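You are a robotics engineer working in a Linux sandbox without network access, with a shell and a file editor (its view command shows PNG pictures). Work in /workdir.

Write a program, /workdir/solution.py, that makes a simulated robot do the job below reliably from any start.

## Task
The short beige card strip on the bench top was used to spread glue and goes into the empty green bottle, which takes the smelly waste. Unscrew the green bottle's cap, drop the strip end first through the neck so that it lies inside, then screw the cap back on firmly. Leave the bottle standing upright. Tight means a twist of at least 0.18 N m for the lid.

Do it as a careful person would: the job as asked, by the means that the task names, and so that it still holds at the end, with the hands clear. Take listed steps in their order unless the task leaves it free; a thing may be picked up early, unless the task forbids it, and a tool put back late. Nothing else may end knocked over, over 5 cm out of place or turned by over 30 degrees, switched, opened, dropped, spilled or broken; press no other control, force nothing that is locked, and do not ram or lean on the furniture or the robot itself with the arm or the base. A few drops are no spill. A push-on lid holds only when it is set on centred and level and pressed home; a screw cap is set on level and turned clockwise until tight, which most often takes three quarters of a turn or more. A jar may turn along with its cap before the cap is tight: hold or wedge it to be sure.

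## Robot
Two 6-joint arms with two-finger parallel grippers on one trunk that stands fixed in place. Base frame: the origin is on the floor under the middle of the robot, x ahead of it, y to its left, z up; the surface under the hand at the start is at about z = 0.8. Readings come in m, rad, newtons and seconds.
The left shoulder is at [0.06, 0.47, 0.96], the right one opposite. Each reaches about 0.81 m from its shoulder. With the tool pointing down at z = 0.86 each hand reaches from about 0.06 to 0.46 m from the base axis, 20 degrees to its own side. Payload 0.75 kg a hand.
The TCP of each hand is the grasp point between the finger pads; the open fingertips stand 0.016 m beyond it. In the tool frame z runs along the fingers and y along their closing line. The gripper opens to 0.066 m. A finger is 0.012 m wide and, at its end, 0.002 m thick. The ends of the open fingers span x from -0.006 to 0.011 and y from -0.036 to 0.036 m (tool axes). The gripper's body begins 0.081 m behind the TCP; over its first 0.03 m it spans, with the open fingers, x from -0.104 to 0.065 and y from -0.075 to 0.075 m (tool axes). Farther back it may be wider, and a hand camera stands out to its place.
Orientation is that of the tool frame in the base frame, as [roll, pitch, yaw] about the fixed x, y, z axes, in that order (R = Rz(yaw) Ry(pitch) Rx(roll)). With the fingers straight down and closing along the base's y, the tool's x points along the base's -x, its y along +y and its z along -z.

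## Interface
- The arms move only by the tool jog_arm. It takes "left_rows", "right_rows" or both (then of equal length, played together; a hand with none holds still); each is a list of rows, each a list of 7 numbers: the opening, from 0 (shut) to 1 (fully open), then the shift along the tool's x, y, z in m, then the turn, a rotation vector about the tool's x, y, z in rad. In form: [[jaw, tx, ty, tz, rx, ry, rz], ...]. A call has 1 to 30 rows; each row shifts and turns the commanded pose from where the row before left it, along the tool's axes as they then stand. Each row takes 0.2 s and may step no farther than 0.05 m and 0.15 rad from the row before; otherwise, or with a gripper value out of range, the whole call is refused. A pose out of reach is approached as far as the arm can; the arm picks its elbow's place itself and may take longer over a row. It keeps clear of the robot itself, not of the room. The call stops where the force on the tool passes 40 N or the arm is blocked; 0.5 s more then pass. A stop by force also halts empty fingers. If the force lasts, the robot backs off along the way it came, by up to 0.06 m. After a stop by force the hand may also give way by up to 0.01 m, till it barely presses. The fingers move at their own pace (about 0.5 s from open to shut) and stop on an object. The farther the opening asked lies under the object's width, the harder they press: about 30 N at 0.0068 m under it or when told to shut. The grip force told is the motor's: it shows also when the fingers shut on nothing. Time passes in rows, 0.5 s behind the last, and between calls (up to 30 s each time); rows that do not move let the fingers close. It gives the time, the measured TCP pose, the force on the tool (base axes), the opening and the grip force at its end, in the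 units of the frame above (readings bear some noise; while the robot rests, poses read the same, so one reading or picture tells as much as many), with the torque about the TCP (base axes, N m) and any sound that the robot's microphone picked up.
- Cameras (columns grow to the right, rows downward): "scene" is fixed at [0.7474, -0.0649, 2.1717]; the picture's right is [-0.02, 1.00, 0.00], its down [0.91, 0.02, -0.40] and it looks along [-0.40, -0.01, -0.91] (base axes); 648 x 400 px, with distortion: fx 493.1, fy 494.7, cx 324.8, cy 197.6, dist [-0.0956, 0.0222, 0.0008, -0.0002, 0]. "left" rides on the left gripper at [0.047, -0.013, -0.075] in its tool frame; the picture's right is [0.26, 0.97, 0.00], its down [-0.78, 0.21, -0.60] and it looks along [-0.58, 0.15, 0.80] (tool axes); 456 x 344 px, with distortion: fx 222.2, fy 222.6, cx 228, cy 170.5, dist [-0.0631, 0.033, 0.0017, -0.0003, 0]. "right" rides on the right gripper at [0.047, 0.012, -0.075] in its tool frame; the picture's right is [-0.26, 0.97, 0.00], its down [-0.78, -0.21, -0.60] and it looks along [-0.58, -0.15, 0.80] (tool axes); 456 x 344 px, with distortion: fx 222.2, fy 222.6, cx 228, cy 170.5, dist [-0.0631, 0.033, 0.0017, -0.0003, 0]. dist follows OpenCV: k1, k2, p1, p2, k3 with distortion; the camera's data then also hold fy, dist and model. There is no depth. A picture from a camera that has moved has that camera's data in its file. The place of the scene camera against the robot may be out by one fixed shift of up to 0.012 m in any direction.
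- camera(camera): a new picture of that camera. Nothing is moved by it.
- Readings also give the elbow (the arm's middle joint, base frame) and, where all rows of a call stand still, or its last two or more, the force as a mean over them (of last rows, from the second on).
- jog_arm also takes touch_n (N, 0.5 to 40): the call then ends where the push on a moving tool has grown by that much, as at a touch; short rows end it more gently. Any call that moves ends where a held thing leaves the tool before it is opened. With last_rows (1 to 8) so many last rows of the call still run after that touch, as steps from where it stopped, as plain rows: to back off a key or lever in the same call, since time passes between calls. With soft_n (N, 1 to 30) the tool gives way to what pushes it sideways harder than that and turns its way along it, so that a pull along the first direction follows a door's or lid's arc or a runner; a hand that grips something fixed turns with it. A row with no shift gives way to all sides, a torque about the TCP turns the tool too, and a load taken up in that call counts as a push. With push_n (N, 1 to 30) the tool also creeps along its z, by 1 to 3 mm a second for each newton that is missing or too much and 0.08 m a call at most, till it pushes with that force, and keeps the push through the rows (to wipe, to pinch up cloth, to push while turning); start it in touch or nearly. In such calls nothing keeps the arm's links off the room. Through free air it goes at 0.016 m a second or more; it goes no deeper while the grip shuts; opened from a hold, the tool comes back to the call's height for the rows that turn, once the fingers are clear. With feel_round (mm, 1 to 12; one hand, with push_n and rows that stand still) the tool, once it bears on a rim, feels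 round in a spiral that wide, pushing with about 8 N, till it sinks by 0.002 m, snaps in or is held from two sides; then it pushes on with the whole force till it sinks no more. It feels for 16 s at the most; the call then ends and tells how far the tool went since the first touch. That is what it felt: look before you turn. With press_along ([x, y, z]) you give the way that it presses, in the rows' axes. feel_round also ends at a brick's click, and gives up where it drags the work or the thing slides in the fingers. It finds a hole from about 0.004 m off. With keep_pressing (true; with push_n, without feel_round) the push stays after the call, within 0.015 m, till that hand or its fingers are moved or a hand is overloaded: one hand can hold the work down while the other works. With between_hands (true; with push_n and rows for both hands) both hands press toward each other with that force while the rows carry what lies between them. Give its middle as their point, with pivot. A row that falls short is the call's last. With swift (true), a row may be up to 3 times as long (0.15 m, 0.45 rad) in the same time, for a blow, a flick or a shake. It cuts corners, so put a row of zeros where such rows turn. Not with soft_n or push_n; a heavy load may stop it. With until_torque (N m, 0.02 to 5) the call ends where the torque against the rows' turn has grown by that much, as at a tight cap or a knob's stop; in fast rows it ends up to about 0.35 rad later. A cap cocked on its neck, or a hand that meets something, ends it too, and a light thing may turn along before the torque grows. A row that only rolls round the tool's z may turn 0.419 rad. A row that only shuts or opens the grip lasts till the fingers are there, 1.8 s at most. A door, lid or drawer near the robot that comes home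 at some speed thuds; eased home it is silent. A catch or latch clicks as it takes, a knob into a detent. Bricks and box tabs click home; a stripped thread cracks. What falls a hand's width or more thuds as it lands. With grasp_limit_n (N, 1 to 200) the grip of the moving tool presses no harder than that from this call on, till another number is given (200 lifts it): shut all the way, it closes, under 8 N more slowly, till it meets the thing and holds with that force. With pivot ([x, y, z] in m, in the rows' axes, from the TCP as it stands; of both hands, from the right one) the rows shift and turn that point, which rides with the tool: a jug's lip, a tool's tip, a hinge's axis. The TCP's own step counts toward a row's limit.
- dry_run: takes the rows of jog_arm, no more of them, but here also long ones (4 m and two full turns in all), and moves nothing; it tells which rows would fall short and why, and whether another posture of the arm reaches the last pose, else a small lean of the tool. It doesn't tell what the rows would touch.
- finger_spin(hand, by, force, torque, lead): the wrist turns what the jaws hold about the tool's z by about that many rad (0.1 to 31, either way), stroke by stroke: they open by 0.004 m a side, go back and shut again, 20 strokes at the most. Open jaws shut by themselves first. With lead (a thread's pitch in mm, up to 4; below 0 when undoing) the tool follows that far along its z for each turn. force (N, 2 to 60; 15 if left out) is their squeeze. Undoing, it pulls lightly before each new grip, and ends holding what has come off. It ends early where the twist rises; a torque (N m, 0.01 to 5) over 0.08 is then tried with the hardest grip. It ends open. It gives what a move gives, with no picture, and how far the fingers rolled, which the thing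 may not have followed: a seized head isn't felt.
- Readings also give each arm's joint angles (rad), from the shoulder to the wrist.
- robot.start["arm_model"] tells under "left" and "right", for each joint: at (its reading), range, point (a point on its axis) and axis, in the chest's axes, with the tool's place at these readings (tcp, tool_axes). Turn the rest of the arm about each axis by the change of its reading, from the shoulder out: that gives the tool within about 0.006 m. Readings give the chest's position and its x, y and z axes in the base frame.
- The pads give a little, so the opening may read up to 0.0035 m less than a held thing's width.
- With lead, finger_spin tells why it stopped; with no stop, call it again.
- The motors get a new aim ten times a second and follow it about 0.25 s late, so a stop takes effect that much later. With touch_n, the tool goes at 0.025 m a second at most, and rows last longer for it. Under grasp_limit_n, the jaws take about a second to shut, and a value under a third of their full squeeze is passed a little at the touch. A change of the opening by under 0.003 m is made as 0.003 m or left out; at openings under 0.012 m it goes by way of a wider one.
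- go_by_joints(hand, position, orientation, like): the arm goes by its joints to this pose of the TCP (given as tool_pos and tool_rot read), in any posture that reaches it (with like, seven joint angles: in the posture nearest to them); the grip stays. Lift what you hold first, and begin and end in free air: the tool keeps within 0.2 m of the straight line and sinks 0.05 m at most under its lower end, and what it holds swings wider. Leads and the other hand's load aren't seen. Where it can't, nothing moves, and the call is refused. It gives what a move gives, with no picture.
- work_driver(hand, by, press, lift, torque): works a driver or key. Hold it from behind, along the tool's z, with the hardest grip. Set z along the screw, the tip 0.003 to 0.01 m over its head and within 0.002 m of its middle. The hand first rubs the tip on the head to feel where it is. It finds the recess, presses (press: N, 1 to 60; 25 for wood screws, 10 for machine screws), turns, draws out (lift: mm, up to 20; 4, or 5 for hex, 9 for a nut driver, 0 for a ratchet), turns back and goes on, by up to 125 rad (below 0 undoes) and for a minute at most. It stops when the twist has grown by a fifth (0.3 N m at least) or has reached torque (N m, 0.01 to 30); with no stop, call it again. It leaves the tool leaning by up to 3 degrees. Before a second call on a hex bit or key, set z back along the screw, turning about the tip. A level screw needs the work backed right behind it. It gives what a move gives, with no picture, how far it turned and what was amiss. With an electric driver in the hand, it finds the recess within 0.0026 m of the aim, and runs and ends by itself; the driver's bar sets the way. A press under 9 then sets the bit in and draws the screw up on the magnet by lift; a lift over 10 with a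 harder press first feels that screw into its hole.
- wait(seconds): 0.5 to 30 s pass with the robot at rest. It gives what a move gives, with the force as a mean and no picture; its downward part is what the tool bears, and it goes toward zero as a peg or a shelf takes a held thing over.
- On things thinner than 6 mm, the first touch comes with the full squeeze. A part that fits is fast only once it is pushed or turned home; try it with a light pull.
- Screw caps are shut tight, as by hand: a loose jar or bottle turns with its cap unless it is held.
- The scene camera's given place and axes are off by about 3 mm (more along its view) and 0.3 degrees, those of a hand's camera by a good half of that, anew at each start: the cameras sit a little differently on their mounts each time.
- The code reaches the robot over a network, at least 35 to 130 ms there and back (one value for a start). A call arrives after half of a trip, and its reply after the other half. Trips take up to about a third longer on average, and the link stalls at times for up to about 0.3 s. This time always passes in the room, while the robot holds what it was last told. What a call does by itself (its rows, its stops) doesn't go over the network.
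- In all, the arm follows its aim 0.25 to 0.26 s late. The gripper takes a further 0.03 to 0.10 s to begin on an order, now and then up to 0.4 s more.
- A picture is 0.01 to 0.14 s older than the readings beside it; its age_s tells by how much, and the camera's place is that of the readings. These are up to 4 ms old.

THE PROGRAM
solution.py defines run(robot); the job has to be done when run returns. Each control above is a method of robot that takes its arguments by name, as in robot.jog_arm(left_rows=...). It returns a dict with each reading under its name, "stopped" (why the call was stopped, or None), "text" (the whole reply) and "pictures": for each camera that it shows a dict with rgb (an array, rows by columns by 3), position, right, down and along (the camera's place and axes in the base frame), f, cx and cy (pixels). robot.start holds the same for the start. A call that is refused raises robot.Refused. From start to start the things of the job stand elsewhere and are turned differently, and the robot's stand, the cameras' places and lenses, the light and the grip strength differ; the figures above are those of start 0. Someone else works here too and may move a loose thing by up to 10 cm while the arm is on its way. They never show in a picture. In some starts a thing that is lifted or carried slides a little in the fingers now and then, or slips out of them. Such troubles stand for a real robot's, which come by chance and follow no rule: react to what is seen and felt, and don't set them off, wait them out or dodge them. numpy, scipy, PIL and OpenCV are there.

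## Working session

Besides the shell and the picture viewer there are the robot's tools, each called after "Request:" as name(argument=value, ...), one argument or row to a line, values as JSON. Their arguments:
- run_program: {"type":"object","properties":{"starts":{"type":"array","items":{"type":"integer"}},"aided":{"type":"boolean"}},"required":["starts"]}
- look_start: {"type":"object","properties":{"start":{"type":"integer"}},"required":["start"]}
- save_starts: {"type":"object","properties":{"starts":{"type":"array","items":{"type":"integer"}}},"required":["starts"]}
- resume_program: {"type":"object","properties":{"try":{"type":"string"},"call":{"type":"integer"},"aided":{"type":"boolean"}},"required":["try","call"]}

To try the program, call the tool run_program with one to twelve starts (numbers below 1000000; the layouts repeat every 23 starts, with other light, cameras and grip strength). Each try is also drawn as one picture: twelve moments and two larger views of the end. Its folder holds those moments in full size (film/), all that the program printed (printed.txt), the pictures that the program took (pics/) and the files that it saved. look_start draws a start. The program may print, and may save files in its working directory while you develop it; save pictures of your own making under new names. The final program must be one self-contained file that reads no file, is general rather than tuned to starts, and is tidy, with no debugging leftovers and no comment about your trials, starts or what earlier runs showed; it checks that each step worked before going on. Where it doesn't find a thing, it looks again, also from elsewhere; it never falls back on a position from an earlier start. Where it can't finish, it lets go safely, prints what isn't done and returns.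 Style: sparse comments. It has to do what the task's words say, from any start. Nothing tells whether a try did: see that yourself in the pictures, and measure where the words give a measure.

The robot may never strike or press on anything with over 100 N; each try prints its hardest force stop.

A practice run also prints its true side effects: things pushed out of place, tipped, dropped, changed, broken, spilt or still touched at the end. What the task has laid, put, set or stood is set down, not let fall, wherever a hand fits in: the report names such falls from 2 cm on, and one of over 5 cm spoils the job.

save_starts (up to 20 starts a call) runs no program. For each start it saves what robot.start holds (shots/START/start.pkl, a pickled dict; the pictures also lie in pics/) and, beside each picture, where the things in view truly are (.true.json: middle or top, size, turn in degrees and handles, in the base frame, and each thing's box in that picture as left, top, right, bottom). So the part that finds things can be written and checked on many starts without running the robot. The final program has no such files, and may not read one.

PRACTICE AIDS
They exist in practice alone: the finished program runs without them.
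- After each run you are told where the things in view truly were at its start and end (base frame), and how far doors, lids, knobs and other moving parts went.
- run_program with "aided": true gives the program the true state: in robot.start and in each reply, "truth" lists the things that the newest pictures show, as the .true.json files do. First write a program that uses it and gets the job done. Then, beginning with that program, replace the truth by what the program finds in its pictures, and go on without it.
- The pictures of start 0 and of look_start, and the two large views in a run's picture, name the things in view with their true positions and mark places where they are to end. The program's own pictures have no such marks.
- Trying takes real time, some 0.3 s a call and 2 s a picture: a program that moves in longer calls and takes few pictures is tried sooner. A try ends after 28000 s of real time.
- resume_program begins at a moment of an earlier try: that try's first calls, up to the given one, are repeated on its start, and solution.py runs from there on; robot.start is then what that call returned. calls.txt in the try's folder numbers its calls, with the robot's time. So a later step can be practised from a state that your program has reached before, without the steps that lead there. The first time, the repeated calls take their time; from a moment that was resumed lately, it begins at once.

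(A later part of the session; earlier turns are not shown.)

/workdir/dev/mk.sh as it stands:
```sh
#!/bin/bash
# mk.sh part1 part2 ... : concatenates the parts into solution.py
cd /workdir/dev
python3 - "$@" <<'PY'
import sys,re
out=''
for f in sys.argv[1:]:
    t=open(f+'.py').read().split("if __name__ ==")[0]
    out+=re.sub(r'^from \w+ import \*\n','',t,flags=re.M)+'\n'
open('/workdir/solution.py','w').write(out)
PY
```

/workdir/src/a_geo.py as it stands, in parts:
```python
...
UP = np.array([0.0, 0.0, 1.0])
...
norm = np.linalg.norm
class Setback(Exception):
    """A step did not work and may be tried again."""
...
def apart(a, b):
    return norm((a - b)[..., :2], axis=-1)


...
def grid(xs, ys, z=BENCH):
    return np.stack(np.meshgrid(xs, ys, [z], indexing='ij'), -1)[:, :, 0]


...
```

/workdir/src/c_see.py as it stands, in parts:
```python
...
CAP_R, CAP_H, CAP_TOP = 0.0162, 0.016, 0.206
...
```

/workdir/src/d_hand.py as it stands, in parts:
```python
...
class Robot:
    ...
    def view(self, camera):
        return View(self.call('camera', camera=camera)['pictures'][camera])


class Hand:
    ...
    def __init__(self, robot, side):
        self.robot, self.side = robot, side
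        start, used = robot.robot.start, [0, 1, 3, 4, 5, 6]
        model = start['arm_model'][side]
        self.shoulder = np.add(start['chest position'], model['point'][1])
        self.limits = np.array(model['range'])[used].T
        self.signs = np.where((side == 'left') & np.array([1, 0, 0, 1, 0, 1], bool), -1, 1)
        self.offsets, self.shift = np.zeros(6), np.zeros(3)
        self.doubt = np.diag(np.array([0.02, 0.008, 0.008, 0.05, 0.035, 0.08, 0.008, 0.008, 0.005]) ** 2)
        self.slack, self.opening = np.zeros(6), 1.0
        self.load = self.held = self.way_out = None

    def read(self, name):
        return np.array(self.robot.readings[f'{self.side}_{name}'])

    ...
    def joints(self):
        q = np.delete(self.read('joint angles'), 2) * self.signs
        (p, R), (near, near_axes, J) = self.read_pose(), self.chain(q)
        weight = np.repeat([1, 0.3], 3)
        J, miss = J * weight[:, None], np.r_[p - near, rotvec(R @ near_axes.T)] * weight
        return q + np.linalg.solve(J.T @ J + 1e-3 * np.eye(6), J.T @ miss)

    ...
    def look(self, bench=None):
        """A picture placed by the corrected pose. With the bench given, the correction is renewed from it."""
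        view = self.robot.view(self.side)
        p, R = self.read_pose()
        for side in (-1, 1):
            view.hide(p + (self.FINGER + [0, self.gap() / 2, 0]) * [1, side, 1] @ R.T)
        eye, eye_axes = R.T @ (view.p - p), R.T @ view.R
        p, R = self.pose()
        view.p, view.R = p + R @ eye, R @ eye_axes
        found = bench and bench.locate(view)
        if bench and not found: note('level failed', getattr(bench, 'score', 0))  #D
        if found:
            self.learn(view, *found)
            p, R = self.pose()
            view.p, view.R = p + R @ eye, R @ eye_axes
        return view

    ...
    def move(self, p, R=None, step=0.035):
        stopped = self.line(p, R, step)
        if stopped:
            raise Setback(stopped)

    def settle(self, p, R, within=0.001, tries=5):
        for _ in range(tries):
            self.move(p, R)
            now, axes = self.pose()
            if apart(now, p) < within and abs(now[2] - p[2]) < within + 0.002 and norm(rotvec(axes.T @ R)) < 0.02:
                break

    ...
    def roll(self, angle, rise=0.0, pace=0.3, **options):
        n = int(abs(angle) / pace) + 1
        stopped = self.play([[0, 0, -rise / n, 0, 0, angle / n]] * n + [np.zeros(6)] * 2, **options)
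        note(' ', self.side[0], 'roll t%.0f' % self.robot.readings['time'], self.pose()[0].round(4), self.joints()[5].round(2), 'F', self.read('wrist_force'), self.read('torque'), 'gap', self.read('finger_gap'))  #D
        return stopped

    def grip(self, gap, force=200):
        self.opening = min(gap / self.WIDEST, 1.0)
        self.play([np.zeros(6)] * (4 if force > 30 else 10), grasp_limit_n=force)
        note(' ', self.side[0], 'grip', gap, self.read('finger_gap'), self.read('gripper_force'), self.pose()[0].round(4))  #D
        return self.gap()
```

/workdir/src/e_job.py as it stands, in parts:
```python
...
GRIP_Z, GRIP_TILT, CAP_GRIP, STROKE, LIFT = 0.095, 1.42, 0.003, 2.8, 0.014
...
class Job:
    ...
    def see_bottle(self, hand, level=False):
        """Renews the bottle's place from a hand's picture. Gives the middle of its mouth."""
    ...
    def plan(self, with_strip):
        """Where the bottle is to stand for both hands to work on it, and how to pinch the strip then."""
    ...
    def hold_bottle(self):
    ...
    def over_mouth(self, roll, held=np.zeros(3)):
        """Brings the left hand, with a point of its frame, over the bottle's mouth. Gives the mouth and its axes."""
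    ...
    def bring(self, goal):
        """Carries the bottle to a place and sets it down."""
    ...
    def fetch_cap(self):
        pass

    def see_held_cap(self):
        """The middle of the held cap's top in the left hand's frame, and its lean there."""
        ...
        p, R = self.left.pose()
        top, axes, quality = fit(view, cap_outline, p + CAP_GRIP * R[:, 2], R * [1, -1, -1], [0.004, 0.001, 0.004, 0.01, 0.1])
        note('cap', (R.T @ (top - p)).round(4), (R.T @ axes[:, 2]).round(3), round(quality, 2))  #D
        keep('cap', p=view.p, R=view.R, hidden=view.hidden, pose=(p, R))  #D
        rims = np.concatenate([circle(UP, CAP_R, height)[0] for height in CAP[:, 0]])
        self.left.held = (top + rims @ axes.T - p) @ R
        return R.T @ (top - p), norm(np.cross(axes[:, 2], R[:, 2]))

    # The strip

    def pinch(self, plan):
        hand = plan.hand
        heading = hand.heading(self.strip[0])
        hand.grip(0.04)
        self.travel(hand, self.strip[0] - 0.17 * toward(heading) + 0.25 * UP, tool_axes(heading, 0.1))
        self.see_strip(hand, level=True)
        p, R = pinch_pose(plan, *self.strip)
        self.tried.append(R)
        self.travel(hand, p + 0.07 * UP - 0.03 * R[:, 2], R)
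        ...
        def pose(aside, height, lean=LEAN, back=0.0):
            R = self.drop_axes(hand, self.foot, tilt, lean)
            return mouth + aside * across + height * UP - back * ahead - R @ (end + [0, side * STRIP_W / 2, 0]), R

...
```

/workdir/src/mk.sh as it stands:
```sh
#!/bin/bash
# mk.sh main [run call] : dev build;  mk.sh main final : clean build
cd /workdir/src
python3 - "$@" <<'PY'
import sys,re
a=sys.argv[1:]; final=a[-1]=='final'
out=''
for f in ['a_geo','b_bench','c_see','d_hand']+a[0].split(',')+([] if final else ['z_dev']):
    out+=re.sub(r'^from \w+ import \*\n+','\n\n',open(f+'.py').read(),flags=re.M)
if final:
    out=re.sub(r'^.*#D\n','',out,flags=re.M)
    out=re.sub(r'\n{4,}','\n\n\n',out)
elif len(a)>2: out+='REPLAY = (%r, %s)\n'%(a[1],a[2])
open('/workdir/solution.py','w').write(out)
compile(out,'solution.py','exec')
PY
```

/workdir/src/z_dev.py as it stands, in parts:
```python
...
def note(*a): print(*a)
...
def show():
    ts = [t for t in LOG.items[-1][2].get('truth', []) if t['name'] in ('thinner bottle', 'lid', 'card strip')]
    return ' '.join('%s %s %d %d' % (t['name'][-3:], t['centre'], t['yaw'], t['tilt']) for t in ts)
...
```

```bash
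cd /workdir; sed -n '/--- live/,$p' runs/019_start20/out.txt | cut -c1-200
```

```text
--- live ---
  #65 pic right tle [0.338, 0.119, 0.901] -139 0 rip [0.504, -0.015, 0.902] -12 0 lid [0.367, 0.396, 0.818] 74 1
held strip [ 0.0001  0.0001 -0.0006] [1.1 0.4 0. ] 0.86
  r t144 [ 0.3382 -0.104   1.1598] err [-2.2 -0.4 -0.7] [ 0.1 -0.1  0. ] F [ 6.  15.9  6. ] gap 0.0177 q [ 1.2 -0.1  1.6 -0.9  1.1 -0.5]
  r t150 [0.2521 0.0333 1.0706] err [ 2.3 -0.7 -0.5] [-0.  -0.1 -0.2] F [ 0.3 -3.2  3.8] gap 0.0177 q [ 1.5  0.2  1.7 -1.3  0.8 -2.1]
  #68 pic right tle [0.338, 0.119, 0.901] -139 0 rip [0.266, 0.04, 1.059] -39 90 lid [0.367, 0.396, 0.817] 75 1
right level innov [ 0.5 -0.7 -0.9] [ 0.1 -0.3 -0. ] chi 1 [-0.7  0.1  0.2  1.4  1.2 -0.8] [3.9 3.4 0.4]
bottle [0.3619 0.1371 0.8   ] 0.48 [0.3407 0.1203 0.8014] [0.34   0.1207 1.0044] [-0.1 -0.2  0. ] [np.float64(0.3), np.float64(0.95)]
  #69 pic right tle [0.338, 0.119, 0.901] -139 0 rip [0.265, 0.04, 1.058] -39 90 lid [0.367, 0.396, 0.817] 75 1
held strip [-0.0002 -0.0004 -0.0011] [1.1 1.  0. ] 1.0
  r t154 [0.2737 0.0627 1.0578] err [-0.6  0.7  0.7] [ 0.  -0.1  0.1] F [ -3.1 -15.1  -1.5] gap 0.0177 q [ 1.4  0.3  1.6 -1.2  0.8 -2.2]
  #71 pic right tle [0.338, 0.119, 0.901] -139 0 rip [0.287, 0.069, 1.046] -39 90 lid [0.367, 0.396, 0.817] 75 1
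bottle [0.3601 0.1345 0.8   ] 0.17 [0.3411 0.1208 0.8004] [0.3409 0.1215 1.0034] [-0.2 -0.1  0. ] [np.float64(0.21), np.float64(0.96)]
  r t156 [0.3201 0.1166 1.0583] err [ 0.2 -0.2 -0.8] [-0.1  0.3  0. ] F [ -3.2 -16.7  -2.2] gap 0.0177 q [ 1.4  0.5  1.2 -1.1  0.7 -2.4]
  r t158 [0.321  0.1158 1.0473] err [ 1.1 -1.   1.2] [-0.1  0.  -0.4] F [-0.5  1.   6.1] gap 0.0177 q [ 1.4  0.5  1.3 -1.1  0.7 -2.3]
  r t159 [0.3208 0.1171 1.0462] err [0.9 0.3 0. ] [ 0.1 -0.4 -0. ] F [0.5 1.4 6. ] gap 0.0177 q [ 1.4  0.5  1.3 -1.2  0.7 -2.3]
  #75 pic right tle [0.338, 0.119, 0.901] -139 0 rip [0.334, 0.124, 1.035] -38 91 lid [0.367, 0.396, 0.816] 75 1
bottle [0.3821 0.1149 0.8   ] 0.27 [0.3408 0.122  0.8   ] [0.3408 0.1218 1.003 ] [ 0. -0.  0.] [np.float64(0.62), np.float64(0.77)]
  #76 pic right tle [0.338, 0.119, 0.901] -139 0 rip [0.334, 0.124, 1.035] -38 91 lid [0.367, 0.396, 0.816] 75 1
held strip [-0.      0.     -0.0011] [ 1.4  0.6 -0. ] 1.0
  r t161 [0.3201 0.1172 1.036 ] err [ 0.3  0.2 -1.1] [-0.2  0.1  0.1] F [0.2 0.9 5.7] gap 0.0177 q [ 1.4  0.5  1.3 -1.2  0.7 -2.3]
CORNER (0.004, -0.004) [ 3.9 -5.2  0.2]
  #78 pic right tle [0.338, 0.119, 0.901] -139 0 rip [0.333, 0.124, 1.024] -39 90 lid [0.367, 0.396, 0.816] 75 1
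held strip [ 0.0001  0.0002 -0.001 ] [ 1.1  0.6 -0. ] 0.92
  r t162 [0.3138 0.1216 1.035 ] err [-0.6  0.2 -1.1] [ 0.1 -0.2 -0.1] F [ -2.8 -18.6  -0.2] gap 0.0177 q [ 1.4  0.5  1.3 -1.2  0.7 -2.3]
CORNER (0.011, -0.005) [11.5 -6.  -0.2]
  #80 pic right tle [0.336, 0.12, 0.902] -139 1 rip [0.327, 0.128, 1.023] -39 91 lid [0.367, 0.396, 0.816] 75 1
held strip [ 0.0001  0.0001 -0.0014] [ 1.3  0.8 -0. ] 1.0
  r t164 [0.3203 0.1161 1.0342] err [-0.7  0.1 -1. ] [-0.  -0.   0.2] F [ 2.4 17.1 -1.8] gap 0.0177 q [ 1.3  0.5  1.3 -1.   0.6 -2.2]
CORNER (0.012, -0.007, 0.25) [12.7 -8.  -0.4]
  #82 pic right tle [0.337, 0.12, 0.902] -139 1 rip [0.331, 0.124, 1.022] -38 90 lid [0.367, 0.396, 0.816] 75 1
held strip [ 0.0001 -0.     -0.0013] [0.9 0.5 0. ] 1.0
  r t166 [0.3289 0.1095 1.0281] err [ 0.4 -0.3 -0.8] [ 0.  -0.1 -0.3] F [ 4.9 20.4 -2.1] gap 0.0177 q [ 1.2  0.4  1.4 -0.9  0.4 -2.1]
CORNER (0.012, -0.012, 0) [ 11.4 -12.8   0.2]
  #84 pic right tle [0.338, 0.119, 0.902] -139 0 rip [0.337, 0.12, 1.016] 111 90 lid [0.367, 0.396, 0.816] 75 1
held strip [-0.0001 -0.0004 -0.0017] [ 0.8  0.8 -0. ] 0.98
  r t168 [0.3305 0.108  1.0225] err [-0.3  0.1  1.6] [0.1 0.2 0.1] F [-0.9  2.4  6.2] gap 0.0177 q [ 1.2  0.4  1.4 -0.9  0.4 -2.1]
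CORNER (0.009, -0.02, 0) [  9.4 -18.4  -0.1]
  #86 pic right tle [0.338, 0.119, 0.901] -139 0 rip [0.339, 0.118, 1.01] 121 90 lid [0.367, 0.396, 0.816] 75 1
held strip [-0.     -0.0001 -0.0015] [ 0.7  0.8 -0. ] 0.97
  #87 pic right tle [0.338, 0.119, 0.901] -139 0 rip [0.339, 0.118, 1.01] 121 90 lid [0.367, 0.396, 0.816] 75 1
held strip [ 0.     -0.0001 -0.0013] [0.7 0.7 0. ] 0.97
SOUND heard: thud
  r grip 0.04 0.0398 0.1 [0.3305 0.1079 1.0222]
  #89 pic right tle [0.338, 0.119, 0.901] -139 0 rip [0.33, 0.132, 0.829] -131 79 lid [0.367, 0.396, 0.816] 75 1
  r grip 0.066 0.0658 0.0 [0.3309 0.108  1.0226]
  r t174 [0.3176 0.0924 1.0806] err [-0.5 -0.2 -2. ] [-0.3  0.3  0.5] F [ 1.7  1.6 -8.2] gap 0.0658 q [ 1.3  0.3  1.4 -0.7  0.5 -2.3]
  #92 pic right tle [0.338, 0.119, 0.901] -139 0 rip [0.33, 0.132, 0.829] -131 79 lid [0.367, 0.396, 0.816] 75 1
===== screw_on
plan 0.0 None [0.341 0.122 0.8  ] [0.341 0.122 0.8  ]
  r grip 0.066 0.0658 0.2 [0.3174 0.0924 1.0815]
  r t184 [ 0.237  -0.0943  1.0417] err [-0.9  0.7  1.7] [ 0.2 -0.1 -0.2] F [ 5.8 15.7  3. ] gap 0.0658 q [ 1.1  0.1  1.5 -0.   1.4  0. ]
  #96 pic right tle [0.338, 0.119, 0.901] -139 0 rip [0.33, 0.132, 0.829] -131 79 lid [0.367, 0.396, 0.816] 75 1
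right level innov [-0.6 -0.   0.4] [-0.  -0.1 -0.1] chi 1 [-0.7  0.1  0.2  1.4  1.1 -0.8] [3.5 3.5 0.8]
bottle [0.3355 0.1116 0.8   ] 1.0 [0.3421 0.1241 0.7988] [0.3422 0.1241 1.0018] [0. 0. 0.] [np.float64(0.97), np.float64(0.98)]
  r t188 [ 0.2733 -0.0207  1.001 ] err [-0.2 -0.3  1. ] [-0.1 -0.1  0.3] F [-0.5  1.8  6.3] gap 0.0658 q [ 1.1  0.2  1.6 -0.   0.8  0. ]
  #98 pic right tle [0.338, 0.119, 0.901] -139 0 rip [0.33, 0.132, 0.829] -131 79 lid [0.367, 0.396, 0.816] 75 1
right level innov [ 0.5 -0.8 -0.6] [ 0.  -0.1 -0.1] chi 1 [-0.7  0.1  0.2  1.4  1.1 -0.8] [3.5 3.4 0.8]
bottle [0.3355 0.1125 0.8   ] 1.0 [0.3412 0.1234 0.7994] [0.3419 0.1242 1.0023] [-0.2  0.2 -0. ] [np.float64(0.93), np.float64(0.94)]
  r t194 [0.2939 0.0272 0.8947] err [-0.5  2.8 -0.3] [-0.2  0.3  0.1] F [0.5 2.7 6.4] gap 0.0658 q [ 1.1  0.5  2.1 -0.  -0.9  0. ]
  #100 pic right tle [0.338, 0.119, 0.901] -139 0 rip [0.33, 0.132, 0.829] -131 79 lid [0.366, 0.396, 0.816] 75 1
bottle [0.3433 0.1305 0.8   ] 0.94 [0.3373 0.1235 0.8022] [0.3387 0.1247 1.0051] [-0.4  0.4  0. ] [np.float64(0.93), np.float64(0.92)]
  r t196 [0.3059 0.0554 0.8932] err [-0.2 -0.7 -1.8] [-0.1 -0.3  0.1] F [ -4.8 -11.    6.6] gap 0.0658 q [ 1.1  0.6  2.  -0.  -0.9  0. ]
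  #102 pic right tle [0.338, 0.119, 0.901] -139 0 rip [0.33, 0.132, 0.829] -131 79 lid [0.366, 0.396, 0.816] 75 1
bottle [0.3394 0.1255 0.8   ] 0.9 [0.3373 0.1233 0.802 ] [0.3386 0.1243 1.005 ] [-0.3  0.4 -0. ] [np.float64(0.91), np.float64(0.91)]
  r t197 [0.3188 0.0781 0.8967] err [ 2.  -0.4  1.7] [ 0.2  0.2 -0.5] F [ -3.8 -13.5   5.3] gap 0.0658 q [ 1.1  0.6  1.9 -0.  -0.8  0. ]
  r t199 [0.3158 0.0784 0.8951] err [-1.  -0.1  0.1] [ 0.1 -0.1  0.2] F [1.1 3.  5.5] gap 0.0658 q [ 1.2  0.6  1.9 -0.  -0.8  0. ]
  #105 pic right tle [0.338, 0.119, 0.901] -139 0 rip [0.33, 0.132, 0.829] -131 79 lid [0.366, 0.396, 0.816] 75 1
bottle [0.3384 0.1236 0.8   ] 0.87 [0.3374 0.1233 0.802 ] [0.3386 0.1239 1.005 ] [-0.2  0.3  0. ] [np.float64(0.9), np.float64(0.9)]
  r t201 [0.3402 0.1258 0.8937] err [ 0.9 -0.5 -1.3] [-0.1  0.1 -0.3] F [ -6.6 -13.8   5.5] gap 0.0658 q [ 1.1  0.7  1.6 -0.  -0.7  0. ]
  r grip 0 0.055 33.2 [0.3404 0.1265 0.8934]
  #108 pic left tle [0.338, 0.119, 0.902] -139 0 rip [0.33, 0.132, 0.829] -132 79 lid [0.366, 0.396, 0.816] 75 1
cap [-0.0012 -0.0001  0.0058] [ 0.004  0.001 -1.   ] 0.98
  l t205 [0.3618 0.2823 1.002 ] err [ 0.2 -1.   2.3] [ 0.4 -0.4 -0.5] F [ 1.7  0.2 -8.8] gap 0.031 q [-0.6 -0.1  1.9  0.1  1.2 -0.1]
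  l t208 [0.3374 0.124  1.075 ] err [-0.6  0.4  0. ] [0.1 0.2 0. ] F [-10.7  17.6 -10.8] gap 0.031 q [-0.9  0.3  1.1  0.1  1.7 -0. ]
  #111 pic left tle [0.338, 0.12, 0.902] -139 0 rip [0.33, 0.133, 0.829] -132 79 lid [0.336, 0.121, 1.063] 23 0
left level innov [3.4 2.  0.8] [-0.2  0.4 -0.1] chi 2 [ 1.6 -0.1 -0.  -3.8  2.1 -0.1] [7.9 6.6 2.1]
bottle [0.3412 0.1223 0.8   ] 1.0 [0.3438 0.1226 0.7995] [0.3402 0.1228 1.0025] [-0.1 -1.   0. ] [np.float64(0.84), np.float64(0.83)]
  l t216 [0.3443 0.1235 1.0589] err [ 2.2  0.7 -1.1] [ 0.1 -0.4 -0. ] F [0.3 2.7 2.4] gap 0.031 q [-0.9  0.3  1.2  0.1  1.6 -2.8]
  #113 pic left tle [0.338, 0.12, 0.902] -139 0 rip [0.33, 0.133, 0.829] -132 79 lid [0.342, 0.12, 1.047] -177 0
left level innov [ 0.9 -2.4  0.6] [0.2 0.5 0. ] chi 4 [ 1.6 -0.1 -0.  -3.9  2.3 -0. ] [8.7 5.5 2.6]
bottle [0.3453 0.1185 0.8   ] 1.0 [0.3407 0.1242 0.8002] [0.3412 0.1241 1.0032] [ 0.   0.1 -0. ] [np.float64(0.8), np.float64(0.81)]
  l t219 [0.3398 0.122  1.0401] err [-1.6 -0.9  1.1] [-0.2  0.1  0. ] F [ 13.  -18.3   7.2] gap 0.031 q [-0.9  0.3  1.2  0.1  1.6 -2.8]
  l t221 [0.3419 0.1233 1.0385] err [ 0.4  0.4 -0.5] [-0.1 -0.1  0.1] F [-2.7  2.9  2.6] gap 0.031 q [-0.9  0.3  1.3  0.1  1.6 -2.8]
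  #116 pic left tle [0.338, 0.12, 0.901] -139 0 rip [0.33, 0.134, 0.829] -132 79 lid [0.34, 0.12, 1.026] -177 0
bottle [0.3474 0.1155 0.8   ] 1.0 [0.3399 0.1244 0.8003] [0.3413 0.1243 1.0033] [ 0.1  0.4 -0. ] [np.float64(0.85), np.float64(0.84)]
  #117 pic left tle [0.338, 0.12, 0.901] -139 0 rip [0.33, 0.134, 0.829] -132 79 lid [0.34, 0.12, 1.025] -177 0
cap [-0.0013 -0.0003  0.0057] [-0.016 -0.001 -1.   ] 0.83
  l t222 [0.3418 0.1234 1.0288] err [ 0.3  0.3 -0.3] [-0.1 -0.1  0. ] F [ 3.1 -3.   7.2] gap 0.031 q [-0.9  0.3  1.3  0.1  1.5 -2.8]
  #119 pic left tle [0.338, 0.12, 0.901] -139 0 rip [0.33, 0.134, 0.829] -132 79 lid [0.34, 0.12, 1.016] -177 0
bottle [0.3486 0.1154 0.8   ] 1.0 [0.3403 0.1246 0.8002] [0.3417 0.1246 1.0032] [ 0.   0.4 -0. ] [np.float64(0.82), np.float64(0.82)]
  l t224 [0.3421 0.1232 1.029 ] err [ 0.2 -0.2  0. ] [0.2 0.  0.1] F [-12.1  15.1  -7.5] gap 0.031 q [-0.9  0.3  1.3  0.1  1.5 -2.8]
  l t226 [0.3416 0.1239 1.024 ] err [-0.3  0.5  9.1] [-0.8 -0.8 -0.3] F [ 10.  -15.5  10.8] gap 0.031 q [-0.9  0.3  1.3  0.1  1.5 -2.8]
  #122 pic left tle [0.338, 0.121, 0.901] -139 0 rip [0.33, 0.134, 0.829] -132 79 lid [0.34, 0.121, 1.011] -177 1
  l roll t234 [0.3419 0.1232 1.011 ] 2.78 F [ 4.5 -7.8 11.7] [0.1  0.21 0.27] gap 0.031
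turned 320.5420502480497 None [-0.16 -0.02 -0.23]
  #125 pic left tle [0.339, 0.12, 0.901] -139 0 rip [0.34, 0.12, 0.811] -150 13 lid [0.34, 0.12, 0.999] -137 0
  l grip 0.066 0.066 0.0 [0.3417 0.1248 1.0089]
  l t237 [0.3443 0.1217 1.0547] err [  2.5  -3.1 -14.1] [ 1.6  1.2 -0.4] F [-7.5 10.  -5.7] gap 0.066 q [-0.9  0.3  1.2  0.1  1.6  2.8]
  #128 pic left tle [0.339, 0.12, 0.902] -139 0 rip [0.34, 0.12, 0.811] -150 13 lid [0.34, 0.12, 0.999] -136 0
bottle [0.3428 0.1241 0.8   ] 1.0 [0.3408 0.1258 0.8008] [0.3419 0.124  1.0038] [0.5 0.3 0. ] [np.float64(0.83), np.float64(0.83)]
  l t248 [0.2684 0.4512 1.1301] err [-1.6  1.2  0.1] [ 0.2 -0.4  0.1] F [10.8 -2.8  6.5] gap 0.066 q [-0.2 -0.5  1.8  0.1  1.8 -0.1]
===== put_back
  r t250 [0.3403 0.1254 0.9029] err [-1.  -2.5 -4.4] [-0.5  0.2 -0.1] F [  7.1  14.4 -11.7] gap 0.055 q [ 1.1  0.7  1.6 -0.  -0.6  0. ]
  r t251 [0.34   0.1273 0.907 ] err [-1.3 -0.5 -0.3] [-0.3  0.   0.3] F [  0.6  -1.5 -10.8] gap 0.055 q [ 1.1  0.7  1.6 -0.  -0.6  0. ]
  r t254 [0.4737 0.1541 0.9108] err [1.2 0.6 3.5] [ 0.3 -0.  -0.1] F [ -9.  -15.3   4.5] gap 0.055 q [ 1.   1.   1.1 -0.  -0.4  0. ]
  r t256 [0.4737 0.1535 0.8927] err [ 1.1 -0.   1.5] [ 0.   0.  -0.3] F [-12.5 -19.6   6. ] gap 0.055 q [ 1.   1.   1.1  0.  -0.4 -0. ]
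  nudge [-0.    -0.    -0.003] [0.4737 0.154  0.8927] [-11.  -18.9   6.7]
  nudge [0.     0.     0.0044] [0.4739 0.1541 0.8927] [-1.7 -3.8  2.9]
  r grip 0.066 0.066 0.0 [0.474  0.1542 0.8918]
  r grip 0 0.0553 33.6 [0.4725 0.1551 0.8918]
  r grip 0.066 0.066 0.1 [0.4738 0.1544 0.8915]
  r t267 [0.4221 0.0789 0.8921] err [-1.8 -0.6  0.7] [0.  0.1 0.2] F [ 9.4 14.7 -9.6] gap 0.066 q [ 1.   0.8  1.6 -0.  -0.7  0. ]
  r t272 [ 0.4217 -0.2548  1.2985] err [-3.2 -3.2 -0. ] [ 0.5  0.1 -0. ] F [9.8 6.3 6.6] gap 0.066 q [ 0.5 -0.4  1.7 -0.   0.6  0. ]
  r t275 [ 0.2709 -0.4503  1.1304] err [ 0.9 -0.3  0.4] [ 0.3 -0.6  0.1] F [10.9  1.5  7. ] gap 0.066 q [ 0.1 -0.5  1.8 -0.   1.8  0.1]
  #143 pic scene tle [0.47, 0.149, 0.901] -147 0 lid [0.47, 0.149, 0.999] -144 0
scene bottle [0.4795 0.1613 0.8   ] 1.0
Done
```

```bash
cd /workdir/src; cat > x5.py <<'E'


def screw_on(self):
    self.bring(self.plan(False)[0])
    self.fetch_cap()
    self.hold_bottle()
    hand = self.left
    top, lean = self.see_held_cap()
    mouth, R = self.over_mouth(-STROKE, top)
    top, _ = self.see_held_cap()
    hand.settle(mouth + (CAP_H + 0.004) * UP - R @ top, R)
    mouth = self.see_bottle(hand)
    for dx, dy in [(0, 0)] + list(product((-2, -1, 0, 1, 2), repeat=2)):
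        off = np.array([dx, dy, 0]) * 1e-3
        hand.move(mouth + off + (CAP_H + 0.007) * UP - R @ top, R, step=0.004)
        hand.settle(mouth + off + (CAP_H + 0.002) * UP - R @ top, R, within=0.0006, tries=3)
        m = self.see_bottle(hand)
        p, A = hand.pose()
        hand.move(mouth + off + (CAP_H - 0.004) * UP - R @ top, R, step=0.002)
        m2 = self.see_bottle(hand)
        p2, A2 = hand.pose()
        note('PECK', dx, dy, 'hover', ((p + A @ top - m - CAP_H * UP) * 1e3).round(1), 'down', ((p2 + A2 @ top - m2 - CAP_H * UP) * 1e3).round(1), ((p2 + A2 @ top - mouth - CAP_H * UP) * 1e3).round(1), show())
        hand.move(p2 + 0.007 * UP, R, step=0.003)
    raise Setback('enough')


Job.screw_on = screw_on
E
./mk.sh e_job,x5 019_start20 119
```

```text
(no output)
```

Request:
resume_program(
  try="019_start20",
  call=119,
  aided=true,
)

```text
start 20: the program ran to its end; ended at 441 s after 177 calls; force stops 0; side effects: thinner bottle is still touched; thinner bottle/cap is still touched; picture: runs/020_start20/film.png
truly, at the start (base frame, m): thinner bottle middle [0.471, 0.146, 0.901], turned -148.0 degrees; card strip middle [0.502, -0.016, 0.801], turned -27.0 degrees; lid middle [0.471, 0.146, 0.998], turned -148.0 degrees; lasting margin middle [0.571, -0.348, 0.9], its own corners [[0.64, -0.32, 0.887], [0.522, -0.319, 0.914], [0.522, -0.372, 0.914], [0.64, -0.387, 0.887]], 44% lying open
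truly, at the end (base frame, m): thinner bottle middle [0.338, 0.121, 0.901], turned -139.0 degrees; lid middle [0.341, 0.123, 1.014], turned -176.0 degrees; bench stove knob middle [0.55, 0.358, 0.858], turned to 0.0 degrees (shut 0.0, open 150.0); bound insole middle [0.65, 0.101, 0.807], turned 2.0 degrees; bound insole middle [0.65, 0.101, 0.802], turned 0.0 degrees; shoe on its last middle [0.64, -0.051, 0.853], turned -180.0 degrees; lasting margin middle [0.571, -0.202, 0.901], its own corners [[0.64, -0.163, 0.887], [0.522, -0.178, 0.915], [0.522, -0.231, 0.916], [0.64, -0.23, 0.887]], 49% lying open; shoe on its last middle [0.64, -0.201, 0.853], turned -180.0 degrees
truly, parts that move: bench stove knob turns from 0 (shut) to 150 (open) degrees: 0 at the start, 0 to 0 on the way, 0 at the end
SOUND heard: thud
 SETBACK enough
```

```bash
cd /workdir; sed -n '/--- live/,$p' runs/020_start20/out.txt | grep -E "PECK|STOP|Error|SETB" | sed 's/rip.*lid/lid/' | cut -c1-200
```

```text
PECK 0 0 hover [ 1.  -0.1  0.6] down [-0.9  0.2 -4.2] [-0.9  0.1 -4.2] tle [0.338, 0.121, 0.901] -139 0 lid [0.339, 0.12, 1.008] -177 1
PECK -2 -2 hover [-1.7 -2.3  4.8] down [-1.5 -2.2 -0.3] [-1.  -2.7 -1.1] tle [0.338, 0.121, 0.901] -139 0 lid [0.338, 0.118, 1.011] -177 0
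PECK -2 -1 hover [-1.5 -0.5  2. ] down [-2.4 -1.2 -1.1] [-1.3 -1.6 -1.2] tle [0.339, 0.121, 0.901] -139 0 lid [0.338, 0.119, 1.011] -177 0
PECK -2 0 hover [-1.8  0.4  1.1] down [-1.7 -0.6 -1. ] [-1.8 -0.5 -0.8] tle [0.338, 0.121, 0.901] -139 0 lid [0.338, 0.12, 1.011] -177 1
PECK -2 1 hover [-1.9  0.5  1.1] down [-1.6  0.9 -3.5] [-1.8  0.8 -3.4] tle [0.338, 0.121, 0.901] -139 0 lid [0.338, 0.121, 1.009] -177 1
PECK -2 2 hover [-1.   2.3  2.7] down [-0.9  1.8 -1.1] [-0.4  1.5 -1.1] tle [0.338, 0.121, 0.901] -139 0 lid [0.339, 0.122, 1.011] -176 1
PECK -1 -2 hover [ 0.2 -1.2  3.2] down [-1.2 -2.1 -0.3] [-0.5 -2.3 -1.2] tle [0.339, 0.121, 0.901] -139 0 lid [0.339, 0.118, 1.011] -176 1
PECK -1 -1 hover [-0.8 -1.2  3.1] down [-1.4 -1.3 -0.8] [-0.6 -1.7 -1.3] tle [0.339, 0.121, 0.901] -139 0 lid [0.339, 0.119, 1.011] -177 0
PECK -1 0 hover [-0.8 -0.1  3.1] down [ 0.  -0.2 -3.7] [ 0.  -0.1 -3.7] tle [0.338, 0.121, 0.901] -139 0 lid [0.34, 0.12, 1.008] -176 1
PECK -1 1 hover [-0.4  1.   2.5] down [-0.9  0.5 -3.6] [-0.9  0.5 -3.7] tle [0.338, 0.121, 0.901] -139 0 lid [0.339, 0.121, 1.008] -176 1
PECK -1 2 hover [-0.8  1.9 -0. ] down [-0.4  2.2 -1.8] [-0.4  2.  -0.7] tle [0.338, 0.121, 0.901] -139 0 lid [0.339, 0.123, 1.011] -177 1
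PECK 0 -2 hover [ 0.3 -1.1  2.6] down [ 1.3 -2.6 -0.5] [ 1.3 -2.4 -1.1] tle [0.338, 0.121, 0.901] -139 0 lid [0.341, 0.118, 1.011] -176 1
PECK 0 -1 hover [ 0.7 -1.6  1.6] down [ 1.5 -0.9 -1. ] [ 1.5 -1.3 -0.9] tle [0.338, 0.121, 0.901] -139 0 lid [0.341, 0.119, 1.011] -176 1
PECK 0 0 hover [ 0.7 -0.2  4.1] down [ 0.9  0.1 -1.4] [ 0.8 -0.1 -1.4] tle [0.338, 0.121, 0.901] -139 0 lid [0.34, 0.12, 1.011] -176 1
PECK 0 1 hover [0.9 1.3 0.7] down [ 1.3  1.  -1.2] [ 1.5  0.2 -1.1] tle [0.338, 0.121, 0.901] -139 0 lid [0.341, 0.121, 1.011] -176 0
PECK 0 2 hover [0.3 2.5 1.2] down [ 0.1  1.8 -0.9] [ 0.4  1.3 -0.9] tle [0.339, 0.121, 0.901] -139 0 lid [0.34, 0.122, 1.011] -176 1
PECK 1 -2 hover [ 1.  -2.4  2.1] down [ 1.3 -2.8 -1. ] [ 0.9 -3.3 -1.1] tle [0.338, 0.121, 0.901] -139 0 lid [0.34, 0.117, 1.011] -176 1
PECK 1 -1 hover [-0.1 -0.5  1.7] down [ 0.7 -0.6 -0.9] [ 0.8 -0.9 -1.4] tle [0.338, 0.121, 0.901] -139 0 lid [0.34, 0.12, 1.011] -176 1
PECK 1 0 hover [1.8 0.3 0.2] down [ 1.3  0.1 -1.2] [ 1.6 -0.5 -1.4] tle [0.338, 0.121, 0.901] -139 0 lid [0.341, 0.12, 1.011] -176 1
PECK 1 1 hover [1.8 1.  1.6] down [ 2.4  1.2 -1.5] [ 1.8  1.  -0.8] tle [0.338, 0.121, 0.901] -139 0 lid [0.341, 0.121, 1.011] -176 0
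PECK 1 2 hover [1.9 2.1 2.5] down [ 1.1  2.3 -1.5] [ 1.5  1.8 -1.1] tle [0.338, 0.121, 0.901] -139 0 lid [0.341, 0.122, 1.011] -176 0
PECK 2 -2 hover [ 1.7 -2.4  2.5] down [ 2.5 -1.8 -1.5] [ 2.3 -2.5 -1.3] tle [0.338, 0.12, 0.901] -139 0 lid [0.342, 0.118, 1.011] -176 1
PECK 2 -1 hover [ 2.3 -0.4  3.4] down [ 2.8 -0.8 -0.8] [ 3.1 -1.6 -1.3] tle [0.338, 0.12, 0.901] -139 0 lid [0.343, 0.119, 1.011] -176 1
PECK 2 0 hover [2.6 0.  3.5] down [ 1.8 -0.1 -1.2] [ 1.8 -0.7 -1.2] tle [0.338, 0.121, 0.901] -139 0 lid [0.341, 0.12, 1.011] -176 1
PECK 2 1 hover [2.1 1.1 2.4] down [ 2.3  2.1 -1.5] [ 3.   1.  -1.1] tle [0.339, 0.12, 0.901] -139 0 lid [0.343, 0.121, 1.011] -176 0
PECK 2 2 hover [3.7 0.8 3.7] down [ 2.7  3.1 -1.7] [ 2.   2.3 -0.8] tle [0.338, 0.121, 0.901] -139 0 lid [0.341, 0.123, 1.011] -176 0
SETBACK enough
```

```bash
cd /workdir/src; python3 - <<'E'
s=open('e_job.py').read()
s=s.replace('''    # The strip

''','''    def seat_cap(self):
        """Touches the cap down on the mouth, searching round where the camera puts it, till it sinks over the neck."""
        hand = self.left
        mouth, R = self.over_mouth(-STROKE, self.see_held_cap()[0])
        spots = grid(*[np.arange(-0.004, 0.0041, 0.00025)] * 2, 0).reshape(-1, 3)
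        chance = 1 / (1 + (norm(spots, axis=1) / 0.0015) ** 2) ** 3
        near = np.exp(-(apart(spots[:, None], spots) / 0.0012) ** 2)
        brim, rim = self.see_held_cap()[0] + CAP_H * UP, -0.0008
        for _ in range(20):
            aim = mouth + spots[(near @ chance).argmax()] - R @ brim
            hand.move(aim + 0.006 * UP, R, step=0.004)
            hand.settle(aim + 0.0015 * UP, R, within=0.0005, tries=3)
            hand.move(aim + (rim - 0.0045) * UP, R, step=0.002)
            mouth, (p, axes) = self.see_bottle(hand), hand.pose()
            miss, sight = p + axes @ brim - mouth, mouth - hand.eye
            note('PECK', (spots[(near @ chance).argmax()] * 1e3).round(1), (miss * 1e3).round(1), ((miss - sight * miss[2] / sight[2]) * 1e3).round(1), round(rim * 1e3, 1))  #D
            if miss[2] < rim - 0.0016:
                return
            brim, rim = brim - axes.T @ sight * miss[2] / sight[2], 0.0
            chance *= 1 - 0.9 / (1 + (apart(spots, miss - sight * miss[2] / sight[2]) / 0.001) ** 6)
            hand.move(p + 0.006 * UP, R, step=0.003)
        raise Setback('the cap does not go over the neck')

    # The strip

''')
open('e_job.py','w').write(s)
s=open('d_hand.py').read()
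s=s.replace('''            view.p, view.R = p + R @ eye, R @ eye_axes
        return view
''','''            view.p, view.R = p + R @ eye, R @ eye_axes
        self.eye = view.p
        return view
''').replace("self.load = self.held = self.way_out = None","self.load = self.held = self.way_out = self.eye = None")
open('d_hand.py','w').write(s)
E
cat > x5.py <<'E'


def screw_on(self):
    self.bring(self.plan(False)[0])
    self.fetch_cap()
    self.hold_bottle()
    hand = self.left
    self.seat_cap()
    def tell():
        hand.look()
        note('TURN', np.degrees(hand.joints()[5]).round(), hand.pose()[0].round(4), hand.read('wrist_force'), hand.read('torque'), self.right.read('torque'), show())
    tell()
    while hand.joints()[5] < 2.6:
        hand.roll(0.5, pace=0.2, push_n=5)
        tell()
        if abs(hand.read('torque')[2]) > 0.45: break
    hand.grip(0.045)
    hand.roll(-2.0)
    hand.grip(0)
    tell()
    for _ in range(10):
        hand.roll(0.08, pace=0.2, push_n=5)
        tell()
        if abs(hand.read('torque')[2]) > 0.8: break
    raise Setback('enough')


Job.screw_on = screw_on
E
./mk.sh e_job,x5 019_start20 117
```

```text
(no output)
```

Request:
resume_program(
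  try="019_start20",
  call=117,
  aided=true,
)

```text
start 20: the program ran to its end; ended at 294 s after 53 calls; force stops 0; side effects: thinner bottle is still touched; thinner bottle/cap is still touched; picture: runs/021_start20/film.png
truly, at the start (base frame, m): thinner bottle middle [0.471, 0.146, 0.901], turned -148.0 degrees; card strip middle [0.502, -0.016, 0.801], turned -27.0 degrees; lid middle [0.471, 0.146, 0.998], turned -148.0 degrees; lasting margin middle [0.571, -0.348, 0.9], its own corners [[0.64, -0.32, 0.887], [0.522, -0.319, 0.914], [0.522, -0.372, 0.914], [0.64, -0.387, 0.887]], 44% lying open
truly, at the end (base frame, m): thinner bottle middle [0.34, 0.12, 0.901], turned -139.0 degrees; lid middle [0.341, 0.119, 0.999], turned -175.0 degrees; bench stove knob middle [0.55, 0.358, 0.858], turned to 0.0 degrees (shut 0.0, open 150.0); bound insole middle [0.65, 0.101, 0.807], turned 2.0 degrees; bound insole middle [0.65, 0.101, 0.802], turned 0.0 degrees; shoe on its last middle [0.64, -0.051, 0.853], turned -180.0 degrees; lasting margin middle [0.571, -0.202, 0.901], its own corners [[0.64, -0.163, 0.887], [0.522, -0.178, 0.915], [0.522, -0.231, 0.916], [0.64, -0.23, 0.887]], 49% lying open; shoe on its last middle [0.64, -0.201, 0.853], turned -180.0 degrees; bench gas stove middle [0.734, 0.34, 0.867], turned -90.0 degrees
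truly, parts that move: bench stove knob turns from 0 (shut) to 150 (open) degrees: 0 at the start, 0 to 0 on the way, 0 at the end
SOUND heard: thud
 SETBACK enough
```

```bash
cd /workdir; sed -n '/--- live/,$p' runs/021_start20/out.txt | grep -E "PECK|STOP|Error|SETB|TURN|SOUND" | sed 's/rip.*lid/lid/' | cut -c1-200
```

```text
PECK [0. 0. 0.] [ 0.  -1.2 -2.5] [ 0.7 -2.3  0. ] -0.8
TURN -161.0 [0.3422 0.1217 1.0223] [  7.8 -11.   17.6] [0.45 0.55 0.03] [-0.08 -0.05  0.03] tle [0.338, 0.121, 0.901] -139 0 lid [0.34, 0.119, 1.009] -176 5
TURN -133.0 [0.3415 0.1222 1.0157] [ 0.8 -3.   6.4] [0.34 0.19 0.06] [ 0.08 -0.05 -0.04] tle [0.339, 0.121, 0.902] -139 0 lid [0.339, 0.12, 1.003] 156 6
TURN -104.0 [0.3415 0.122  1.0153] [-2.   2.5  6.4] [-0.23  0.19  0.05] [-0.03  0.02 -0.02] tle [0.339, 0.12, 0.902] -139 0 lid [0.339, 0.119, 1.003] 127 5
TURN -76.0 [0.3416 0.1221 1.0151] [-5.8  6.8  2.2] [-0.28 -0.18  0.05] [-0.18  0.12 -0.11] tle [0.339, 0.12, 0.902] -139 0 lid [0.339, 0.119, 1.002] 99 5
TURN -47.0 [0.3417 0.1221 1.015 ] [-6.   8.2  1.7] [-0.28 -0.17  0.04] [-0.36  0.22 -0.09] tle [0.339, 0.12, 0.902] -139 0 lid [0.339, 0.119, 1.002] 70 4
TURN -19.0 [0.3417 0.1222 1.0141] [-3.8  4.4  4.3] [-0.26 -0.09  0.04] [ 0.08 -0.05 -0.05] tle [0.339, 0.12, 0.902] -139 0 lid [0.34, 0.119, 1.002] 42 0
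TURN 10.0 [0.3422 0.1217 1.0136] [ 2.4 -2.3 15. ] [-0.22  0.48  0.09] [-0.01  0.01 -0.03] tle [0.34, 0.12, 0.901] -139 1 lid [0.34, 0.119, 1.001] 13 1
TURN 39.0 [0.3421 0.1216 1.0132] [  6.8 -10.1  22.6] [0.38 0.98 0.14] [ 0.16 -0.11  0.01] tle [0.34, 0.12, 0.901] -139 1 lid [0.34, 0.119, 1.001] -15 1
TURN 67.0 [0.3416 0.1219 1.0129] [ 6.6 -8.  23. ] [0.53 0.97 0.15] [ 0.17 -0.19  0.04] tle [0.34, 0.12, 0.901] -139 1 lid [0.339, 0.119, 1.0] -44 1
TURN 96.0 [0.3419 0.1219 1.0126] [ 7.7 -8.9 23. ] [0.57 0.87 0.15] [ 0.05 -0.17  0.02] tle [0.34, 0.12, 0.901] -139 0 lid [0.34, 0.119, 1.0] -73 0
TURN 125.0 [0.3418 0.1221 1.0123] [-0.3  0.1 14.9] [0.3  0.55 0.11] [ 0.14 -0.19  0.05] tle [0.34, 0.12, 0.901] -139 0 lid [0.34, 0.119, 1.0] -102 1
TURN 153.0 [0.3422 0.1219 1.0121] [ 2.8 -5.1 16. ] [0.17 0.42 0.11] [ 0.12 -0.11 -0.02] tle [0.34, 0.12, 0.901] -139 0 lid [0.34, 0.119, 1.0] -130 1
TURN 39.0 [0.3421 0.1225 1.0025] [ 0.1 -1.6  6.4] [0.2  0.13 0.04] [-0.05 -0.07  0.03] tle [0.34, 0.12, 0.902] -139 0 lid [0.34, 0.119, 1.0] -130 0
TURN 43.0 [0.3426 0.1219 1.002 ] [ 7.3 -9.3 19.1] [0.41 0.74 0.15] [ 0.26 -0.17  0.08] tle [0.34, 0.12, 0.901] -139 1 lid [0.34, 0.119, 0.999] -134 0
TURN 48.0 [0.3423 0.1221 1.0022] [-4.3  7.7  2.1] [-0.42 -0.05  0.07] [-0.22  0.08 -0.04] tle [0.34, 0.12, 0.901] -139 0 lid [0.34, 0.119, 0.999] -138 0
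TURN 52.0 [0.343  0.1218 1.0018] [  5.9 -10.5  23.3] [0.52 0.59 0.15] [ 0.1  -0.14  0.  ] tle [0.34, 0.12, 0.901] -139 1 lid [0.341, 0.119, 0.999] -143 0
TURN 57.0 [0.3424 0.1223 1.0018] [-8.7 12.5  1.4] [-0.54 -0.22  0.05] [-0.08 -0.04  0.08] tle [0.34, 0.12, 0.901] -139 0 lid [0.34, 0.119, 0.999] -148 0
TURN 62.0 [0.3431 0.1219 1.0016] [ 2.6 -4.3 17. ] [0.22 0.34 0.13] [ 0.06 -0.04 -0.06] tle [0.34, 0.12, 0.901] -139 0 lid [0.341, 0.119, 0.999] -152 0
TURN 66.0 [0.3427 0.1222 1.0016] [-4.6  6.5  5.5] [-0.4  -0.11  0.05] [-0.17  0.09 -0.07] tle [0.34, 0.12, 0.901] -139 0 lid [0.34, 0.119, 0.999] -156 0
TURN 71.0 [0.3436 0.1216 1.0013] [ 5.5 -8.8 24.8] [0.59 0.61 0.2 ] [ 0.11 -0.13  0.09] tle [0.341, 0.119, 0.901] -139 1 lid [0.341, 0.119, 0.999] -161 0
TURN 75.0 [0.3431 0.122  1.0014] [-7.6  8.   2.3] [-0.53 -0.43  0.04] [-0.27  0.15 -0.09] tle [0.34, 0.12, 0.901] -139 0 lid [0.341, 0.119, 0.999] -166 1
TURN 80.0 [0.3437 0.1217 1.0013] [ 4.  -7.1 23.8] [0.45 0.67 0.14] [ 0.18 -0.18  0.06] tle [0.341, 0.119, 0.901] -139 1 lid [0.341, 0.119, 0.999] -170 0
TURN 84.0 [0.3432 0.122  1.0013] [-3.8  6.8  4.2] [-0.61 -0.2   0.08] [-0.21  0.09 -0.09] tle [0.34, 0.12, 0.901] -139 0 lid [0.341, 0.119, 0.999] -175 1
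SETBACK enough
```

```bash
cd /workdir/src; python3 - <<'E'
s=open('x5.py').read()
s=s.replace("    raise Setback('enough')","""    for _ in range(22):
        hand.roll(0.08, rise=-0.00005, pace=0.2)
        tell()
        if abs(hand.read('torque')[2]) > 0.7: break
    raise Setback('enough')""")
open('x5.py','w').write(s)
E
tail -1 ../runs/021_start20/calls.txt; ./mk.sh e_job,x5 021_start20 170
```

```text
170 294.1 s camera
```

Request:
resume_program(
  try="021_start20",
  call=170,
  aided=true,
)

```text
start 20: the program ran to its end; ended at 344 s after 34 calls; force stops 0; side effects: thinner bottle is still touched; thinner bottle/cap is still touched; picture: runs/022_start20/film.png
truly, at the start (base frame, m): thinner bottle middle [0.471, 0.146, 0.901], turned -148.0 degrees; card strip middle [0.502, -0.016, 0.801], turned -27.0 degrees; lid middle [0.471, 0.146, 0.998], turned -148.0 degrees; lasting margin middle [0.571, -0.348, 0.9], its own corners [[0.64, -0.32, 0.887], [0.522, -0.319, 0.914], [0.522, -0.372, 0.914], [0.64, -0.387, 0.887]], 44% lying open
truly, at the end (base frame, m): thinner bottle middle [0.34, 0.12, 0.901], turned -139.0 degrees; lid middle [0.34, 0.12, 0.998], turned 130.0 degrees; bench stove knob middle [0.55, 0.358, 0.858], turned to 0.0 degrees (shut 0.0, open 150.0); bound insole middle [0.65, 0.101, 0.807], turned 2.0 degrees; bound insole middle [0.65, 0.101, 0.802], turned 0.0 degrees; shoe on its last middle [0.64, -0.051, 0.853], turned -180.0 degrees; lasting margin middle [0.571, -0.202, 0.901], its own corners [[0.64, -0.163, 0.887], [0.522, -0.178, 0.915], [0.522, -0.231, 0.916], [0.64, -0.23, 0.887]], 49% lying open; shoe on its last middle [0.64, -0.201, 0.853], turned -180.0 degrees
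truly, parts that move: bench stove knob turns from 0 (shut) to 150 (open) degrees: 0 at the start, 0 to 0 on the way, 0 at the end
SOUND heard: thud
 SETBACK enough
```

```bash
cd /workdir; sed -n '/--- live/,$p' runs/022_start20/out.txt | grep -E "PECK|STOP|Error|SETB|TURN|SOUND" | sed 's/rip.*lid/lid/' | cut -c1-200
```

```text
TURN 84.0 [0.3432 0.122  1.0013] [-3.8  6.8  4.2] [-0.61 -0.2   0.08] [-0.21  0.09 -0.09] tle [0.34, 0.12, 0.901] -139 0 lid [0.341, 0.119, 0.999] -175 1
TURN 89.0 [0.3429 0.1224 1.0014] [-4.1  5.2  6. ] [-0.22 -0.26  0.06] [ 0.   -0.02  0.01] tle [0.34, 0.12, 0.902] -139 0 lid [0.341, 0.119, 0.999] -179 1
TURN 93.0 [0.3429 0.1224 1.0014] [-4.8  5.5  5. ] [-0.28 -0.26  0.04] [ 0.02 -0.01 -0.01] tle [0.34, 0.12, 0.902] -139 0 lid [0.341, 0.119, 0.999] 176 1
TURN 98.0 [0.3429 0.1224 1.0013] [-7.8 10.   0.7] [-0.59 -0.43  0.04] [ 0.06  0.   -0.05] tle [0.34, 0.12, 0.902] -139 0 lid [0.341, 0.119, 0.999] 171 1
TURN 103.0 [0.343  0.1223 1.0013] [ 1.5 -1.  10.6] [-0.03  0.35  0.13] [ 0.14 -0.05  0.01] tle [0.34, 0.12, 0.902] -139 1 lid [0.341, 0.119, 0.999] 167 1
TURN 107.0 [0.343  0.1222 1.0012] [0.1 0.1 9.7] [-0.15  0.25  0.14] [ 0.1  -0.07  0.01] tle [0.34, 0.12, 0.902] -139 1 lid [0.341, 0.119, 0.999] 162 1
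TURN 112.0 [0.343  0.1222 1.0011] [ 1.3 -3.5 11. ] [-0.07  0.34  0.13] [ 0.15 -0.08 -0.03] tle [0.34, 0.12, 0.902] -139 1 lid [0.341, 0.119, 0.999] 158 1
TURN 116.0 [0.343  0.1222 1.0011] [ 1.4 -1.8  9.8] [-0.13  0.35  0.2 ] [ 0.11 -0.09 -0.1 ] tle [0.34, 0.12, 0.902] -139 1 lid [0.341, 0.119, 0.999] 153 1
TURN 120.0 [0.3429 0.1222 1.001 ] [-0.1 -0.1  9.6] [-0.09  0.34  0.23] [ 0.13 -0.07 -0.13] tle [0.34, 0.12, 0.902] -139 1 lid [0.34, 0.119, 0.999] 149 1
TURN 125.0 [0.3429 0.1218 1.0008] [ 1.6 -3.6 11.9] [-0.07  0.31  0.3 ] [ 0.06 -0.02 -0.23] tle [0.34, 0.12, 0.902] -139 1 lid [0.341, 0.119, 0.999] 145 1
TURN 129.0 [0.3427 0.1219 1.0008] [-7.3  7.4  1.5] [-0.58 -0.31  0.29] [ 0.   -0.01 -0.27] tle [0.34, 0.12, 0.902] -139 1 lid [0.34, 0.119, 0.999] 140 1
TURN 134.0 [0.3427 0.1219 1.0007] [ 2.5 -5.3 12.9] [0.09 0.38 0.45] [ 0.1  -0.11 -0.32] tle [0.34, 0.12, 0.902] -139 1 lid [0.34, 0.119, 0.999] 136 1
TURN 138.0 [0.3427 0.1219 1.0006] [ 2.5 -4.1 12. ] [0.06 0.38 0.43] [ 0.05 -0.07 -0.33] tle [0.34, 0.12, 0.902] -139 1 lid [0.34, 0.119, 0.999] 132 1
TURN 142.0 [0.3428 0.1219 1.0004] [ 1.9 -3.7 10.7] [-0.03  0.29  0.57] [-0.05 -0.1  -0.38] tle [0.34, 0.12, 0.902] -139 1 lid [0.34, 0.119, 0.998] 130 1
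TURN 148.0 [0.3427 0.1223 1.0003] [-5.   7.   5.1] [-0.2   0.15  0.32] [ 0.   -0.1  -0.24] tle [0.34, 0.12, 0.901] -139 0 lid [0.34, 0.119, 0.998] 130 0
TURN 151.0 [0.3435 0.1217 1.0002] [ 3.7 -7.7 13.2] [0.28 0.3  0.52] [ 0.05 -0.19 -0.37] tle [0.34, 0.12, 0.901] -139 0 lid [0.34, 0.119, 0.998] 130 0
TURN 156.0 [0.3431 0.1221 0.9999] [-7.5  7.4  3.1] [-0.28 -0.29  0.63] [-0.19 -0.12 -0.53] tle [0.34, 0.12, 0.901] -139 0 lid [0.34, 0.12, 0.998] 130 0
TURN 160.0 [0.3432 0.1219 0.9998] [-1.2  1.2  9.5] [0.02 0.4  0.75] [ 0.03 -0.17 -0.58] tle [0.34, 0.12, 0.901] -139 0 lid [0.34, 0.12, 0.998] 130 0
SETBACK enough
```

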